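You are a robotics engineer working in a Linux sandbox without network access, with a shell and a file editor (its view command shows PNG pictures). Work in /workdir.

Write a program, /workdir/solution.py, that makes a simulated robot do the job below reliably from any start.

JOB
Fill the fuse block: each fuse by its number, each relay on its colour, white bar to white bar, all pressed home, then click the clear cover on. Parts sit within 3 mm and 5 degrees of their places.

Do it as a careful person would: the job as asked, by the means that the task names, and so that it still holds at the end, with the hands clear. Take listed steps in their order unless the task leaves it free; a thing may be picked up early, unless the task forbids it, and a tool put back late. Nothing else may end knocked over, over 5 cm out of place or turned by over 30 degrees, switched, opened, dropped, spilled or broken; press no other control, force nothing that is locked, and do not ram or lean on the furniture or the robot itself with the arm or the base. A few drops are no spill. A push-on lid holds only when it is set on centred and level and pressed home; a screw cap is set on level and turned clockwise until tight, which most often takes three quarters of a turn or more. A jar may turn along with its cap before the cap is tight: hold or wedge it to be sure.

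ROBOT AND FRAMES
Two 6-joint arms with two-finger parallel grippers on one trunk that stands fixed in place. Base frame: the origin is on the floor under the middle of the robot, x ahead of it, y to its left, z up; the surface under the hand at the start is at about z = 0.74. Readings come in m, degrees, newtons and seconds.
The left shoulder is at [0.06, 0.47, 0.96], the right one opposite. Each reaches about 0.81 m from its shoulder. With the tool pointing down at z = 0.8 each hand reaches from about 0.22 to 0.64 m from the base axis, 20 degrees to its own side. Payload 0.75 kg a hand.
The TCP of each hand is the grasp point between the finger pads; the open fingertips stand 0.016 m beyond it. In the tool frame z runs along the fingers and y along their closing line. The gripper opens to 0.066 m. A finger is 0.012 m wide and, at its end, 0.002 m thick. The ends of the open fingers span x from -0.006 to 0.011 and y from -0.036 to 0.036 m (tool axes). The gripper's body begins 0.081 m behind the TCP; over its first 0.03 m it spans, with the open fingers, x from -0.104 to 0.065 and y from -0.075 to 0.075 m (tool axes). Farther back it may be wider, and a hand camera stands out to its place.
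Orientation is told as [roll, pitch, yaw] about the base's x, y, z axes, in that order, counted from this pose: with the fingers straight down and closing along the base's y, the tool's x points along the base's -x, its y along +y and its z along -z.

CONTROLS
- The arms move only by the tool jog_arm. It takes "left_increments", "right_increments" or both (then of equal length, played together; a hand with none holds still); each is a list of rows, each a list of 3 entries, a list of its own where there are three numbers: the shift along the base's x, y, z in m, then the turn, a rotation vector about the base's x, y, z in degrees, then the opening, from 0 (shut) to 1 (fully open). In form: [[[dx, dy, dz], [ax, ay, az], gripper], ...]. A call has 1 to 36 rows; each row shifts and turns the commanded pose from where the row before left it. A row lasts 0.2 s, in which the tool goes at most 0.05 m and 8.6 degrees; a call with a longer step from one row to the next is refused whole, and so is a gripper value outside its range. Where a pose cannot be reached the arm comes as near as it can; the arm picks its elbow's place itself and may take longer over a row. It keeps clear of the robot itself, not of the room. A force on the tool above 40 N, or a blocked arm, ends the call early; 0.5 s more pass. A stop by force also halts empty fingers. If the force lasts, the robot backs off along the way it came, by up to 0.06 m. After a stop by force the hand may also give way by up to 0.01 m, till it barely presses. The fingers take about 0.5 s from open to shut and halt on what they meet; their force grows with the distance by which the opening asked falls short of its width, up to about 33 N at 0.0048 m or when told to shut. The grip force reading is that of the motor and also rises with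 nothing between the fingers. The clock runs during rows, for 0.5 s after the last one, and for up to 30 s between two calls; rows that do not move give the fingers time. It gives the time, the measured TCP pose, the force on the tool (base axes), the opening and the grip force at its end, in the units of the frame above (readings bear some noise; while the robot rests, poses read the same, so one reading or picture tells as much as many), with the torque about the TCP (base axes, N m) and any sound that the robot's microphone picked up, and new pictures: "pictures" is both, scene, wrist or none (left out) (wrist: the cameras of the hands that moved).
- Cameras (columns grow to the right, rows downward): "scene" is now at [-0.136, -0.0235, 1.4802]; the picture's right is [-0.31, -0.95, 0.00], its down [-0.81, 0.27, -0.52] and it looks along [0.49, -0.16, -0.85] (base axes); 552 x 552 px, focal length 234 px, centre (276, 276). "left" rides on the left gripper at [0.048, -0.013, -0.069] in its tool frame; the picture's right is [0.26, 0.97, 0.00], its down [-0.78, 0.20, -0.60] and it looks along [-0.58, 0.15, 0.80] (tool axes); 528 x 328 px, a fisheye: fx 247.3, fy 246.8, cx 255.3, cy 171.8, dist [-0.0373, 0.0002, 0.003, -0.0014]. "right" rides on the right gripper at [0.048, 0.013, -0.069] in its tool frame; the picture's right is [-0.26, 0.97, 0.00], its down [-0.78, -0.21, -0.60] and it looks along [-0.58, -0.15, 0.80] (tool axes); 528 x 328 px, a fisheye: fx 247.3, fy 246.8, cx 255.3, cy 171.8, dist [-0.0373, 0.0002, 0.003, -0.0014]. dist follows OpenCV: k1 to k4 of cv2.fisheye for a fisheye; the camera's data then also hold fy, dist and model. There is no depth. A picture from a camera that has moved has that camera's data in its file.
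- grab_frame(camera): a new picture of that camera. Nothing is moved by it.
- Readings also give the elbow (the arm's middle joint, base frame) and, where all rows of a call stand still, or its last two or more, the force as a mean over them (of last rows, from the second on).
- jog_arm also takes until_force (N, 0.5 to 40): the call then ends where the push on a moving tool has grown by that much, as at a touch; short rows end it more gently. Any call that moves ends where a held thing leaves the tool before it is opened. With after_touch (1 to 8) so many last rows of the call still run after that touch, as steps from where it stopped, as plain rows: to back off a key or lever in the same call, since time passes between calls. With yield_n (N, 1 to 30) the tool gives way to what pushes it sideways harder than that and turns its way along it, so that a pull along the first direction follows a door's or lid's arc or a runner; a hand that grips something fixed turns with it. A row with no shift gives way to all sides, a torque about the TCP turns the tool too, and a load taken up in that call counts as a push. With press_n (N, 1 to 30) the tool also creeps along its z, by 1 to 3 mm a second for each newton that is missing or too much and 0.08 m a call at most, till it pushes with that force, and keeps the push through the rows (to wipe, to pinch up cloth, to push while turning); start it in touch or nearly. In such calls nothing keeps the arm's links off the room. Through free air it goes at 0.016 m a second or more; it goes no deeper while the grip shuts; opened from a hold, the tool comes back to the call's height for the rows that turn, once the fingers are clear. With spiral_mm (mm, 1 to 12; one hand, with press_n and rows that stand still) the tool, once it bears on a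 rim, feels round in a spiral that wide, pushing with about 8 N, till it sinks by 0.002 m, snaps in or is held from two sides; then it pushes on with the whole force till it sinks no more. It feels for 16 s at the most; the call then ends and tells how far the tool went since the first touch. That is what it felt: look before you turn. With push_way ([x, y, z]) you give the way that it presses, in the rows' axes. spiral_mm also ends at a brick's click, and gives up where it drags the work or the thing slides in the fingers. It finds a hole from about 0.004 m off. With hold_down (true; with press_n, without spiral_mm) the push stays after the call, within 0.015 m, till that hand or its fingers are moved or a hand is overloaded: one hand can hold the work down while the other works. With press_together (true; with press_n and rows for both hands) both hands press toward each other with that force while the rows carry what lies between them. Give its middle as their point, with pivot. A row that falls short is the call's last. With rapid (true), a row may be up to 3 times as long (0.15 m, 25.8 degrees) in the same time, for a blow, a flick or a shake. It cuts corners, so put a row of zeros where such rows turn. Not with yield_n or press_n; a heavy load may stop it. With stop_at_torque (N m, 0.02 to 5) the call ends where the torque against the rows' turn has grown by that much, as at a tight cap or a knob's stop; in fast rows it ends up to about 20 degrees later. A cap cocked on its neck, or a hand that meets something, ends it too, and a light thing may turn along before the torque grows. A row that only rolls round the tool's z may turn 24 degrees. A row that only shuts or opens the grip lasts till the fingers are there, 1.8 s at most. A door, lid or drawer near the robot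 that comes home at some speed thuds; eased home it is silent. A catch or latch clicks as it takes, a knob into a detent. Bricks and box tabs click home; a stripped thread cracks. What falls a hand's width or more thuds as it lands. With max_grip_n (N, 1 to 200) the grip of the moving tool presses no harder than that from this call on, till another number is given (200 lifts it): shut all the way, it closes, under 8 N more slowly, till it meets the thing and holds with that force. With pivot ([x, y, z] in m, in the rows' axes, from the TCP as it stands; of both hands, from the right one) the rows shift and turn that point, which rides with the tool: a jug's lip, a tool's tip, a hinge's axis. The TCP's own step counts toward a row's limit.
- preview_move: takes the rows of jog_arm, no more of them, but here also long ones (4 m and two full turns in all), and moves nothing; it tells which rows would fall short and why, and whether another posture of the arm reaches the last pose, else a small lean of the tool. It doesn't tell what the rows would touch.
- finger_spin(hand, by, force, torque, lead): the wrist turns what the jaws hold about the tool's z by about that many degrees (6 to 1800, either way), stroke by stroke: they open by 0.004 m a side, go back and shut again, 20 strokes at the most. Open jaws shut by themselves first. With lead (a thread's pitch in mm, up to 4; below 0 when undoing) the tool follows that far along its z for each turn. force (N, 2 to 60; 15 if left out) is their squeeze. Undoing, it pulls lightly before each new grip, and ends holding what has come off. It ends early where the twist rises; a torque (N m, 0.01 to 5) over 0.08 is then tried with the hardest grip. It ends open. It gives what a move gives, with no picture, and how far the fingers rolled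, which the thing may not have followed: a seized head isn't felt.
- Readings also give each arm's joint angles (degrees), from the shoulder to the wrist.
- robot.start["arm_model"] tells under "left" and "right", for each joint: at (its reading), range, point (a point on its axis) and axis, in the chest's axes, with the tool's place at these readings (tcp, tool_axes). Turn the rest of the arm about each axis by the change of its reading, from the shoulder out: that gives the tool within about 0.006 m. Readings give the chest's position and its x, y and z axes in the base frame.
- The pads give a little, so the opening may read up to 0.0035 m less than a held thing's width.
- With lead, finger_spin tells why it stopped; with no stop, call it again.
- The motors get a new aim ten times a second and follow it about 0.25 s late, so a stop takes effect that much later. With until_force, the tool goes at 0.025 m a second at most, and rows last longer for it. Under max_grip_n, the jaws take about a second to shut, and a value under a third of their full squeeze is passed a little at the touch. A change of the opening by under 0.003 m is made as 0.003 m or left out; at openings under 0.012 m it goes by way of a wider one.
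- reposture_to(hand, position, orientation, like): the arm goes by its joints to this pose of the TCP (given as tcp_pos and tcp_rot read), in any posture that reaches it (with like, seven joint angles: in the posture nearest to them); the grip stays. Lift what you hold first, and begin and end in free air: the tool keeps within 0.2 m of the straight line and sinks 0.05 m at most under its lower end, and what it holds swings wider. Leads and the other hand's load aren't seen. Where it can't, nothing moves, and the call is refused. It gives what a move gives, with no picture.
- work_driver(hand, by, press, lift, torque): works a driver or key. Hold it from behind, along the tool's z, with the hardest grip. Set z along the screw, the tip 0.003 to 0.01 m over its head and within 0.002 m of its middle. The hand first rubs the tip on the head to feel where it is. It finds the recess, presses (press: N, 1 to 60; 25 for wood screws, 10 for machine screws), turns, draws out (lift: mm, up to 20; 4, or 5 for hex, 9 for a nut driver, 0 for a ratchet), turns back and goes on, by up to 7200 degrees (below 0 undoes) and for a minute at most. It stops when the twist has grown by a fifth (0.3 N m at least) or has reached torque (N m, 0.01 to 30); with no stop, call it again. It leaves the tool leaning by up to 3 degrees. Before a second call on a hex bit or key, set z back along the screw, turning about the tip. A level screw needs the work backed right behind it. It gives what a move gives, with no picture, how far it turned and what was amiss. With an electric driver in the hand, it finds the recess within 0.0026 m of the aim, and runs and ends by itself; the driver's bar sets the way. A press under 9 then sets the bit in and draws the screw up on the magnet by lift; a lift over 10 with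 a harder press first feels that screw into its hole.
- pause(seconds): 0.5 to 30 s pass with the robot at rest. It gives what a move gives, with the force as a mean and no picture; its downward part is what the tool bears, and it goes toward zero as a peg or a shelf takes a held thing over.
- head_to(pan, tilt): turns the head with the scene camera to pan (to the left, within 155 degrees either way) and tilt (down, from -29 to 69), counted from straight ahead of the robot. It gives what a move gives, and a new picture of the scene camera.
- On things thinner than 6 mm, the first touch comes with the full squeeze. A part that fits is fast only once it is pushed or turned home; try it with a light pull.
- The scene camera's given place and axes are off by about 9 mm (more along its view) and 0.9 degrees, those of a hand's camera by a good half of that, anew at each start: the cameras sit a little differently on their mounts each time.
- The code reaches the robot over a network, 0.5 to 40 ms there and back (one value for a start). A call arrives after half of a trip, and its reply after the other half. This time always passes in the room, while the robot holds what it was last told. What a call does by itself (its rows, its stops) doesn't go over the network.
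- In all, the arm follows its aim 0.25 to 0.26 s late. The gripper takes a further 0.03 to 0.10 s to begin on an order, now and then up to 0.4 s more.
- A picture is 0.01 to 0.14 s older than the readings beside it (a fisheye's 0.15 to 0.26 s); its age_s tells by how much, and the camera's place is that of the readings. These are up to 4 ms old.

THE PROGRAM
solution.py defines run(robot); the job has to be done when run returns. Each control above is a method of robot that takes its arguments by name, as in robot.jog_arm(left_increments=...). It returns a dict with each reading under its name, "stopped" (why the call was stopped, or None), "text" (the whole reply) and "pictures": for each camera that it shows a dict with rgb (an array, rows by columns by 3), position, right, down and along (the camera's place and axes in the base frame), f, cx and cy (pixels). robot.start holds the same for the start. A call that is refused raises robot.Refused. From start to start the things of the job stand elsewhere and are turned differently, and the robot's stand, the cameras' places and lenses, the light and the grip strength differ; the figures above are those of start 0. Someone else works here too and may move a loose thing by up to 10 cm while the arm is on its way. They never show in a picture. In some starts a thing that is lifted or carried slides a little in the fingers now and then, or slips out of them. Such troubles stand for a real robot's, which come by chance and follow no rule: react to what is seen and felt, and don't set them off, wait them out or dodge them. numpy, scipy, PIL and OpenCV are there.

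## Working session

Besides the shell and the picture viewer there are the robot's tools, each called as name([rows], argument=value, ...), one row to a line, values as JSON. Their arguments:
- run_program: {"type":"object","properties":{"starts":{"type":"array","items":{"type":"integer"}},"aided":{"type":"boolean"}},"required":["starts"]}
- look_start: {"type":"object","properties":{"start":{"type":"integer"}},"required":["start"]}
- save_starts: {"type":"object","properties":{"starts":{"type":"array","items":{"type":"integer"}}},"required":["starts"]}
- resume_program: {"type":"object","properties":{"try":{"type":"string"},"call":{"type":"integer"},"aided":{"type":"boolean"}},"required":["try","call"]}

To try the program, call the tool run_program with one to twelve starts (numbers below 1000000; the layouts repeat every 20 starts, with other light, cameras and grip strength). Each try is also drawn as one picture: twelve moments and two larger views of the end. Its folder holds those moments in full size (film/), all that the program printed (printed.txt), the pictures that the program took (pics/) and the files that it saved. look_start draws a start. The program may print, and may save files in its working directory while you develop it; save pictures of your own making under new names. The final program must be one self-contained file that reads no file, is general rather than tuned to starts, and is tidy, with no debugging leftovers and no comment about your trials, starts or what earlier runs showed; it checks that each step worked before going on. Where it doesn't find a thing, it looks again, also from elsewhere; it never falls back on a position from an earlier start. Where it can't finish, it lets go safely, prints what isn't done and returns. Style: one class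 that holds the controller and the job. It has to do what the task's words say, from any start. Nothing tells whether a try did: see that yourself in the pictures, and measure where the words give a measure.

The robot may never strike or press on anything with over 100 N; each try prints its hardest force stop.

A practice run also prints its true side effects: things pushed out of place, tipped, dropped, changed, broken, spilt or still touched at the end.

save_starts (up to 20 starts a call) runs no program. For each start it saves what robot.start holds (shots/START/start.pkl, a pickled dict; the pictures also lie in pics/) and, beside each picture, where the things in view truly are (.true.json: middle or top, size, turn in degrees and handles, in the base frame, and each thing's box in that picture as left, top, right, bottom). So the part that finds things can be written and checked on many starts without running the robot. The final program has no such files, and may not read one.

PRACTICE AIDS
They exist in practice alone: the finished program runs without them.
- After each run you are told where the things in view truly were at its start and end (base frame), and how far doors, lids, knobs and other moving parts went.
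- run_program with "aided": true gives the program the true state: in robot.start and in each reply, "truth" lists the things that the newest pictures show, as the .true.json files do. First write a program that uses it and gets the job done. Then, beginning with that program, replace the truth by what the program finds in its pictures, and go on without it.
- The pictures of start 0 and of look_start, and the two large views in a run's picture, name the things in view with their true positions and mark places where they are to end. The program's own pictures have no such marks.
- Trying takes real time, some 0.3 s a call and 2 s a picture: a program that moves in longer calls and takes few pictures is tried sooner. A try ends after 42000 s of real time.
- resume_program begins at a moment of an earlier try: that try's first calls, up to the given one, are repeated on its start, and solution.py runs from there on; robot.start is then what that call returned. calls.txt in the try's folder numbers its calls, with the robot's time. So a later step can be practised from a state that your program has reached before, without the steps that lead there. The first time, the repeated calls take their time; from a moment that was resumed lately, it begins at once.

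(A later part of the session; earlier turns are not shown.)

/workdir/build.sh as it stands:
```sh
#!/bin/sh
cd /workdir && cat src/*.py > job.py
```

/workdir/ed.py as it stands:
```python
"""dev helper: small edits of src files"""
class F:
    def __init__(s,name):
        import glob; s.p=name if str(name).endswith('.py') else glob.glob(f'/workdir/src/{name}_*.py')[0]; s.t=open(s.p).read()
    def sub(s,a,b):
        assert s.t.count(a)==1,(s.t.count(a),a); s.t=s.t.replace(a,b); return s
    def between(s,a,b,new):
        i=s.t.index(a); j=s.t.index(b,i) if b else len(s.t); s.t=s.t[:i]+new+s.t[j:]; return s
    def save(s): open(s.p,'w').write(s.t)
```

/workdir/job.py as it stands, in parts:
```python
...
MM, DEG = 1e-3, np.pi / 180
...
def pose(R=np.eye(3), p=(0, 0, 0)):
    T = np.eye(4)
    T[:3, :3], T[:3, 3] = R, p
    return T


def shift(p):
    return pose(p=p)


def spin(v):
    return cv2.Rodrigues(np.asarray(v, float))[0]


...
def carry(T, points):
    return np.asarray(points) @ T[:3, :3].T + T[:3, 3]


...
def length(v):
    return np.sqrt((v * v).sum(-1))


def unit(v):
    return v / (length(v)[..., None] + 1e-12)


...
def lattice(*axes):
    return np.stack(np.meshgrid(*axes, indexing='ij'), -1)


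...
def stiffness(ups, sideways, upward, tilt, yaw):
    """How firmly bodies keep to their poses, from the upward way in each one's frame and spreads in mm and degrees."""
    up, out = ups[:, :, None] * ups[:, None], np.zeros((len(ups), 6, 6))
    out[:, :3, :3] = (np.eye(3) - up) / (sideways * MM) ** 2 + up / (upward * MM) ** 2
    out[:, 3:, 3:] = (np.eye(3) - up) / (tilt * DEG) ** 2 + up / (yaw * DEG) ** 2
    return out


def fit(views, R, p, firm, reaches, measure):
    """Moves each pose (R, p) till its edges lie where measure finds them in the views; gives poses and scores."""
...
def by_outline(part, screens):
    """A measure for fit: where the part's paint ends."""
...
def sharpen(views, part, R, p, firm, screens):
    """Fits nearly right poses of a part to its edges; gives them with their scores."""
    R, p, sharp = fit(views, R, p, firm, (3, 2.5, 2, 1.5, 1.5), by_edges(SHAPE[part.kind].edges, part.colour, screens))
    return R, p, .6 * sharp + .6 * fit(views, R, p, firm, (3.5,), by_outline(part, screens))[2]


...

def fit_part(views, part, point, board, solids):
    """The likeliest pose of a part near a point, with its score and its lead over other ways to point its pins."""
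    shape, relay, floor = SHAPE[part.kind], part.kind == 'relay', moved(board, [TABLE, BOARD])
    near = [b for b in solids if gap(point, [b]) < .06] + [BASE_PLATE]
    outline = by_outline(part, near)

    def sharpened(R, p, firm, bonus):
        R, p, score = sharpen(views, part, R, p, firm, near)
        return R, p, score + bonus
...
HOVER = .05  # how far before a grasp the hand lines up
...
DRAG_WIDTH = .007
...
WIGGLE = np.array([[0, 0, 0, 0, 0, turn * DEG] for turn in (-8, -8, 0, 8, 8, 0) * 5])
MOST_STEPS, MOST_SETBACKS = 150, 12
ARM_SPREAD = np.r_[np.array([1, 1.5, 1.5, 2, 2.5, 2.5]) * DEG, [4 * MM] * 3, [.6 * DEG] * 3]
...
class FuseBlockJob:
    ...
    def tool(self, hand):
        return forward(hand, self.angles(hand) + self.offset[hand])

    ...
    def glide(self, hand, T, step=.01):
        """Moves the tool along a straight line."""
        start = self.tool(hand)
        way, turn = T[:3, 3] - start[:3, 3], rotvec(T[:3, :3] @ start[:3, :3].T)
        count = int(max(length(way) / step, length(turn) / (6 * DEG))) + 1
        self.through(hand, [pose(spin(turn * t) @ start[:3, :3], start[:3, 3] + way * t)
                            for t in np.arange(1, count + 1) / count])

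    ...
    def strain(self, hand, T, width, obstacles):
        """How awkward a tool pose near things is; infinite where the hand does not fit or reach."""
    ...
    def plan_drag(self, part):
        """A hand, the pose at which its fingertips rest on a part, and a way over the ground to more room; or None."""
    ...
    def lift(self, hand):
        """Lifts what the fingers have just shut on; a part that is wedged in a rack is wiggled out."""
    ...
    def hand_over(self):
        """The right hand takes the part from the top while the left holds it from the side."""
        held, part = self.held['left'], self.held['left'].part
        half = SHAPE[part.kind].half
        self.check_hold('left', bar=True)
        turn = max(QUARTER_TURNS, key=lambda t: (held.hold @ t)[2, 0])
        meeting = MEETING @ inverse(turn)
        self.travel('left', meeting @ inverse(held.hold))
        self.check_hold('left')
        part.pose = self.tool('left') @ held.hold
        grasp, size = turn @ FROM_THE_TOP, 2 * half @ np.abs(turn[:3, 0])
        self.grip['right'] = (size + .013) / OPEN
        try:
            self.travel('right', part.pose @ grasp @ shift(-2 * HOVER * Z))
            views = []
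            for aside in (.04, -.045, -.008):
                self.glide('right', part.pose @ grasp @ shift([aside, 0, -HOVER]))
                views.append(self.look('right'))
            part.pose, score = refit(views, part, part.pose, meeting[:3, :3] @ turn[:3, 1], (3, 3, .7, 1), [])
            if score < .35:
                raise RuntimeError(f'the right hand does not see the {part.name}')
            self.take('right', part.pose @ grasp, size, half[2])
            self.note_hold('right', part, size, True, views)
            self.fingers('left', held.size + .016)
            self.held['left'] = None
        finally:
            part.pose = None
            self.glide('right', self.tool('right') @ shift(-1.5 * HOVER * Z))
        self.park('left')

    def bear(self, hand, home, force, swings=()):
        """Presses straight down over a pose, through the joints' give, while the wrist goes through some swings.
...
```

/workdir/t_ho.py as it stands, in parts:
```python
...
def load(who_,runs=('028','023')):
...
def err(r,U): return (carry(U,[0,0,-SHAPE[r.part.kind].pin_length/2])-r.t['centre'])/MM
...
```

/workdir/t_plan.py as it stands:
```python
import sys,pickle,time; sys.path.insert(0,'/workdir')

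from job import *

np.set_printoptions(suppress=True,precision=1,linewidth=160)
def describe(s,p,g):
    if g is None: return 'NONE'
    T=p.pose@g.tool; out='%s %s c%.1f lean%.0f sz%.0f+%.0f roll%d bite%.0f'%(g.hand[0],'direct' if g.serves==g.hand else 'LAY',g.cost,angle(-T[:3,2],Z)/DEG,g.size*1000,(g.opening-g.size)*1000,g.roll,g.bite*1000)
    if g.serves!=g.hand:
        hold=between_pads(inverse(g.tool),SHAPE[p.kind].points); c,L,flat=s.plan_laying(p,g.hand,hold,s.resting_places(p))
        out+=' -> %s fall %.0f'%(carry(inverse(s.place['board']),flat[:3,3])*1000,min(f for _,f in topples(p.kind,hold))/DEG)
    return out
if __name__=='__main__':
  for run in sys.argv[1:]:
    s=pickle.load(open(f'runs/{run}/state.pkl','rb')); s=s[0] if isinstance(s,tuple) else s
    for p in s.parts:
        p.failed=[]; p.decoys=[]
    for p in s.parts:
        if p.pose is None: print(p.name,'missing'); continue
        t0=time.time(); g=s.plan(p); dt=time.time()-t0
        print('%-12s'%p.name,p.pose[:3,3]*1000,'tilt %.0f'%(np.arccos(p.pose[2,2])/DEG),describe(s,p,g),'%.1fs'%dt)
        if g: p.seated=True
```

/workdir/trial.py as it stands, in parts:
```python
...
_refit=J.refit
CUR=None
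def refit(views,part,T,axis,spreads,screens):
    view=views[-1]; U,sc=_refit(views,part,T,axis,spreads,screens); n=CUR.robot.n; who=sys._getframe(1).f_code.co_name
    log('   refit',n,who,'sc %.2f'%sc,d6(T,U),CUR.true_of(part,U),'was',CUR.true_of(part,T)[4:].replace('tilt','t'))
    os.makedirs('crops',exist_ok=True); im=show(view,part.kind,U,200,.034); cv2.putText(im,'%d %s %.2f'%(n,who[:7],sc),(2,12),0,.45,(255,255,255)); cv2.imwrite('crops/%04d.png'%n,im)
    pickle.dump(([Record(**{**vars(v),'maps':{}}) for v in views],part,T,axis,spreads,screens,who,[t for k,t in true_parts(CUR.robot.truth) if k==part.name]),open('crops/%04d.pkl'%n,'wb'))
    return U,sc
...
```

View /workdir/v/m.png

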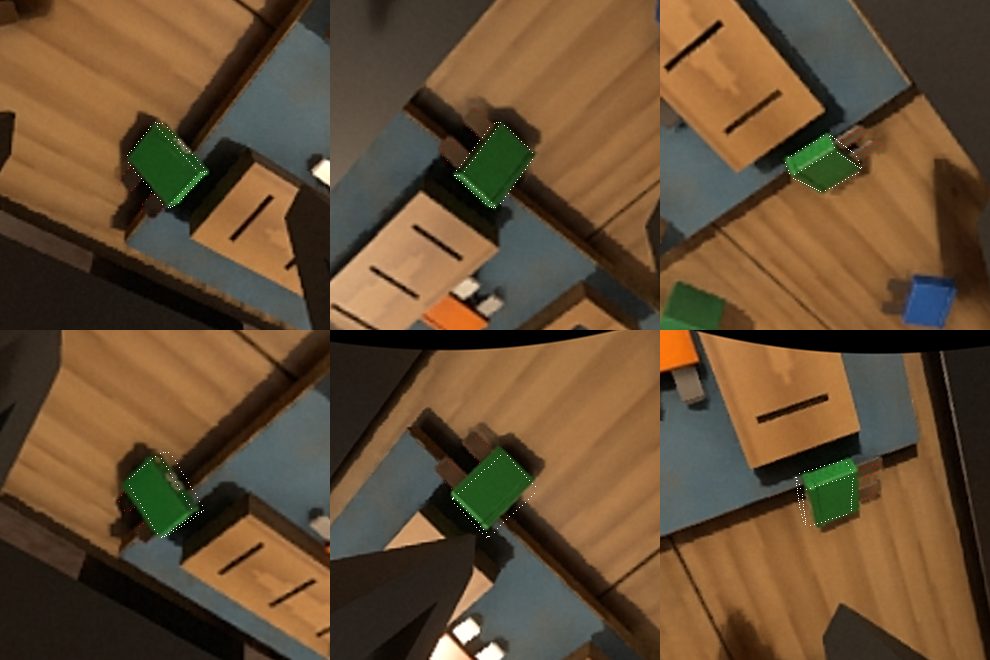

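```bash
cd /workdir; python3 - <<'E'
from ed import F
F(6).sub('''        top, best = centre + Z * (shape.half / (np.abs(part.pose[2, :3]) + 1e-9)).min(), (np.inf, None)
''','''        k, best = (np.abs(part.pose[2, :3]) / shape.half).argmax(), (np.inf, None)
        top, slope = centre + Z * shape.half[k] / abs(part.pose[2, k]), part.pose[:3, k] * np.sign(part.pose[2, k])
''').sub('''                cost += ease - room / MM + 20 * far + self.strain(hand, shift(way) @ T, DRAG_WIDTH, obstacles)
''','''                cost += ease - room / MM + 20 * far - 40 * slope @ unit(way)
                cost += self.strain(hand, shift(way) @ T, DRAG_WIDTH, obstacles)
''').sub('''        """A hand, the pose at which its fingertips rest on a part, and a way over the ground to more room; or None."""
''','''        """A hand, the pose at which its fingertips rest on a part, and a way to more room or off a prop; or None."""
''').between('''        for t in (0, 0, .2, .4, .6, .8, 1, 1.1):''','''    def lift(''','''        for far in (0, *np.arange(0, length(way) + 8 * MM, 7 * MM)):
            self.bear(hand, shift(unit(way) * far) @ T, 6)
            gone = (self.tool(hand) - T)[:3, 3] * [1, 1, 0]
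            if length(unit(way) * far - gone) > .017:
                break
        self.glide(hand, shift(HOVER * Z) @ self.tool(hand))
        part.pose = shift(gone) @ part.pose

''').save()
E
./build.sh; cat > t_pl.py <<'E'
import pickle,sys,time,trial,glob
from job import *
from t_plan import describe
for f,num in (('028_start126/st_0034',0),('028_start126/st_0052',0),('028_start126/st_0607',0),('028_start126/st_0655',0),('028_start126/st_0677',0),('028_start121/st_0034',0)):
    fs=sorted(glob.glob('runs/'+f[:12]+'/st_*.pkl')); f=min(fs,key=lambda x:abs(int(x[-8:-4])-int(f[-4:])))
    s=pickle.load(open(f,'rb')); s.bad_places=[]; p=s.parts[num]; p.failed=[]; t=time.time()
    d=s.plan_drag(p); print(f,np.round(p.pose[:3,3]/MM),np.round(p.pose[2,:3],2),'  drag',d and (d[0],np.round(d[1][:3,2],2),np.round(d[2]/MM)),'%.1fs'%(time.time()-t))
E
python3 t_pl.py; cat t_ho.py; grep -n "drag" runs/028_*/log.txt | cut -c1-80
```

```text
runs/028_start126/st_0034.pkl [230. 142. 752.] [-0.8 -0.6  0. ]   drag ('left', array([ 0.,  0., -1.]), array([46., 46., -0.])) 2.0s
runs/028_start126/st_0052.pkl [294. 158. 751.] [-0.8 -0.6  0.1]   drag ('left', array([ 0.,  0., -1.]), array([ 0., 40., -0.])) 1.3s
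runs/028_start126/st_0607.pkl [290. 160. 751.] [-0.8 -0.6 -0. ]   drag ('left', array([ 0.,  0., -1.]), array([ 0., 40., -0.])) 2.4s
runs/028_start126/st_0655.pkl [262. 142. 751.] [-0.8 -0.5  0.1]   drag ('left', array([ 0.,  0., -1.]), array([20., 35., -0.])) 2.0s
runs/028_start126/st_0677.pkl [282. 185. 749.] [-0.9 -0.5  0. ]   drag ('left', array([ 0.,  0., -1.]), array([11., 39., -0.])) 4.0s
runs/028_start121/st_0034.pkl [218. 169. 744.] [-1.  0.  0.]   drag ('left', array([-0.5,  0. , -0.9]), array([56., 34., -0.])) 5.1s
import pickle,glob,sys,time,os
from job import *
import job
np.set_printoptions(suppress=True,precision=1,linewidth=160)
def load(who_,runs=('028','023')):
    out=[]
    for pre in runs:
      for d in sorted(glob.glob(f'runs/{pre}_start*')):
        for f in sorted(glob.glob(d+'/crops/*.pkl')):
            if who_=='hand_over' and os.path.getsize(f)<1.5e6 or who_=='check_hold' and os.path.getsize(f)>1.2e6: continue
            views,part,T,axis,spreads,screens,who,tr=pickle.load(open(f,'rb'))
            if who!=who_ or not tr: continue
            c=carry(T,[0,0,-SHAPE[part.kind].pin_length/2]); t=min(tr,key=lambda t:length(c-t['centre']))
            if length(c-t['centre'])<.03: yield Record(run=d[5:],n=f[-8:-4],views=views,part=part,T=T,axis=axis,spreads=spreads,t=t)
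def err(r,U): return (carry(U,[0,0,-SHAPE[r.part.kind].pin_length/2])-r.t['centre'])/MM
def refit2(views,part,T,axis,spreads,screens,starts):
    R = np.array([spin(axis * turn * spreads[3] * DEG) @ T[:3, :3] for turn in (0, 0, -2, 2)+(0,)*len(starts)])
    p, firm, ray = np.tile(T[:3, 3], (len(R), 1)), stiffness(axis @ R, *spreads), (T[:3, 3] - views[0].eye[:3, 3]) @ R
    flat = firm + stiffness(unit(ray), 100, .2, .5, 100)
    reach = 3 * spreads[0] * MM * views[0].focal[0] / length(ray[0]) + 3
    R[1:4], p[1:4], _ = fit(views, R[1:4], p[1:4], flat[1:4], np.geomspace(reach, 4, 5), by_outline(part, screens))
    p[4:]+=starts
    R, p, score = sharpen(views, part, R, p, firm, screens)
    return [pose(a,b) for a,b in zip(R,p)],score
if __name__=='__main__':
    res=[]; t0=time.time()
    for r in load('hand_over'):
        st=np.array([[x,y,z] for x in(-1,0,1) for y in(-1,0,1) for z in(-1,0,1) if 0<abs(x)+abs(y)+abs(z)<3])*3.5*MM@r.T[:3,:3].T
        Us,sc=refit2(r.views,r.part,r.T,r.axis,r.spreads,[],st)
        res.append((r.run,r.n,r.part.name,np.array([err(r,U) for U in Us]),sc,np.array([angle(U[:3,2],Z)/DEG-r.t['tilt'] for U in Us]),err(r,r.T)))
    pickle.dump(res,open('v/ho.pkl','wb')); print(len(res),time.time()-t0)
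runs/028_start121/log.txt:15:drag 40 t=99 green fuse left
runs/028_start126/log.txt:15:drag 40 t=98 green fuse left
runs/028_start126/log.txt:29:drag 65 t=151 green fuse left
runs/028_start126/log.txt:302:drag 614 t=979 green fuse left
runs/028_start126/log.txt:324:drag 661 t=1064 green fuse left
runs/028_start126/log.txt:336:drag 683 t=1105 green fuse left
```

```bash
cd /workdir; python3 - <<'E'
from ed import F
F(4).between('def refit(','def fit_part(','''def refit(views, part, T, axis, spreads, screens, wide=False):
    """A part's pose near T and its score; the spreads are those of stiffness, with an axis in place of upward.

    A wide search also sets out from places all round T.
    """
    steps = lattice(*[(-1, 0, 1)] * 3).reshape(-1, 3)
    steps = steps[wide & np.isin(np.abs(steps).sum(1), (1, 2))] * 3.5 * MM
    R = np.array([spin(axis * turn * spreads[3] * DEG) @ T[:3, :3] for turn in [0, 0, -2, 2] + [0] * len(steps)])
    p, ray = carry(T, np.vstack([np.zeros((4, 3)), steps])), (T[:3, 3] - views[0].eye[:3, 3]) @ R
    firm = stiffness(axis @ R, *spreads)
    flat = firm + stiffness(unit(ray), 100, .2, .5, 100)
    reach = 3 * spreads[0] * MM * views[0].focal[0] / length(ray[0]) + 3
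    R[1:4], p[1:4], _ = fit(views, R[1:4], p[1:4], flat[1:4], np.geomspace(reach, 4, 5), by_outline(part, screens))
    R, p, score = sharpen(views, part, R, p, firm, screens)
    k = np.argmax(score + np.r_[.09, .04, 0, 0, [.02] * len(steps)])
    return pose(R[k], p[k]), score[k]


''').save()
F(6).sub('''            for aside in (.04, -.045, -.008):
                self.glide('right', part.pose @ grasp @ shift([aside, 0, -HOVER]))''','''            for aside in ((.045, 0), (-.015, -.035), (-.008, 0)):
                self.glide('right', part.pose @ grasp @ shift([*aside, -HOVER]))''').sub("(3, 3, .7, 1), [])","(3, 3, .7, 1), [], True)").save()
F('trial.py').sub('def refit(views,part,T,axis,spreads,screens):','def refit(views,part,T,axis,spreads,screens,wide=False):').sub('_refit(views,part,T,axis,spreads,screens)','_refit(views,part,T,axis,spreads,screens,wide)').save()
E
./build.sh; cat > t_ho3.py <<'E'
from t_ho import *
import collections
E=collections.defaultdict(list)
for r in load('hand_over',('028',)):
    a=refit(r.views,r.part,r.T,r.axis,r.spreads,[]); b=refit(r.views,r.part,r.T,r.axis,r.spreads,[],True)
    E[r.run].append((r.n,r.part.name,err(r,a[0]),err(r,b[0]),a[1],b[1]))
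A=[];B=[]
for run,v in E.items():
    m=np.median([x[3] for x in v],0)
    for x in v:
        ea,eb=length(x[2]-m),length(x[3]-m); A.append(ea);B.append(eb)
        if max(ea,eb)>2.5: print(run,x[0],x[1],'%.1f %.1f'%(ea,eb),'%.2f %.2f'%x[4:])
print(len(A),np.percentile(A,[50,90,100]),np.percentile(B,[50,90,100]))
E
time python3 t_ho3.py
```

```text
028_start120 0478 green relay 5.3 2.6 0.47 0.54
028_start121 0083 green fuse 4.3 4.3 0.70 0.70
028_start126 0223 blue fuse 3.5 3.5 0.52 0.52
028_start129 0063 green fuse 3.8 3.8 0.61 0.61
028_start136 0395 orange fuse 5.4 5.4 0.61 0.61
72 [0.8 1.8 5.4] [0.7 1.9 5.4]
real	0m6.453s
user	0m6.499s
sys	0m0.111s
```

```bash
cd /workdir; sed -i 's/MOST_STEPS, MOST_SETBACKS = 150, 12/MOST_STEPS, MOST_SETBACKS = 200, 30/' src/6_job.py src/5_control.py; ./build.sh; grep -n "MOST_SETBACKS =" job.py
df -h /workdir | tail -1; cat sm.py
```

```text
811:MOST_STEPS, MOST_SETBACKS = 200, 30
/dev/vda        252G  6.8G   75G   9% /
"""summary of runs: sm.py RUN... (prefix)"""
import sys,re,glob,numpy as np
def nums(t): return [float(x) for x in re.findall(r'-?\d+\.?\d*',t)]
for pre in sys.argv[1:]:
  for d in sorted(glob.glob(f'runs/{pre}*')):
    L=open(d+'/log.txt').read().split('\n'); out=[]; feeds=[]; forces=[]; circ=0; sh=[]; last=''
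    E=[nums(l.split('err')[1])[:3] for l in L if 'err' in l and 'cover' not in l]; E0=np.median(E,0) if E else 0
    for l in L:
        l=re.sub(r' +',' ',l).replace('[ ','[').replace(' ]',']').strip(); w=l.split(' ')
        if w[0] in('pick','lay','hand_over','insert','inspect','survey','check_seats','close_cover'): last=l
        if l.startswith('!!'): out.append(l.replace('RuntimeError','')[:130]+' <'+last)
        elif l.startswith('['): out.append(l.replace('out of reach, approached as far as the arm can','OOR').replace('(the readings are from','')[:110])
        elif w[0]=='feed': v=nums(l.split(' ',3)[3]); feeds.append(v[:3])
        elif w[0]=='block': sh.append(float(w[-1]))
        elif w[0]=='bear':
            if 'CLICK' in l: forces.append(w[2])
            if not w[3].startswith('['): circ+=1
        elif w[0] in('refit','found') and 'err' in l:
            e=nums(l.split('err')[1]); bad=np.abs(e[:3]-E0).max()>6 or abs(e[3]-e[4])>9
            if bad: out.append(l[:150])
        elif w[0]=='found' and 'NONE' in l: out.append(l)
        elif w[0]=='plan':
            if 'NONE' in l or float(re.search(r' c(\d+\.\d)',l)[1])>15: out.append(l[:150])
        elif w[0]=='bars':
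            v=sorted(nums(l))
            if v[-1]-v[-2]<60: out.append(l)
    f=np.abs(np.array(feeds)) if feeds else np.zeros((1,3))
    print('==',d[5:],open(d+'/printed.txt').read().strip().split('\n')[-1][:60] if glob.glob(d+'/printed.txt') else last,'| feed p90',np.round(np.percentile(f,90,axis=0),1),'max',f.max(0),'clicks',','.join(forces),'circles',circ,'E0',E0,'share min',min(sh,default=0))
    for o in out[:22]: print('   ',o)
```

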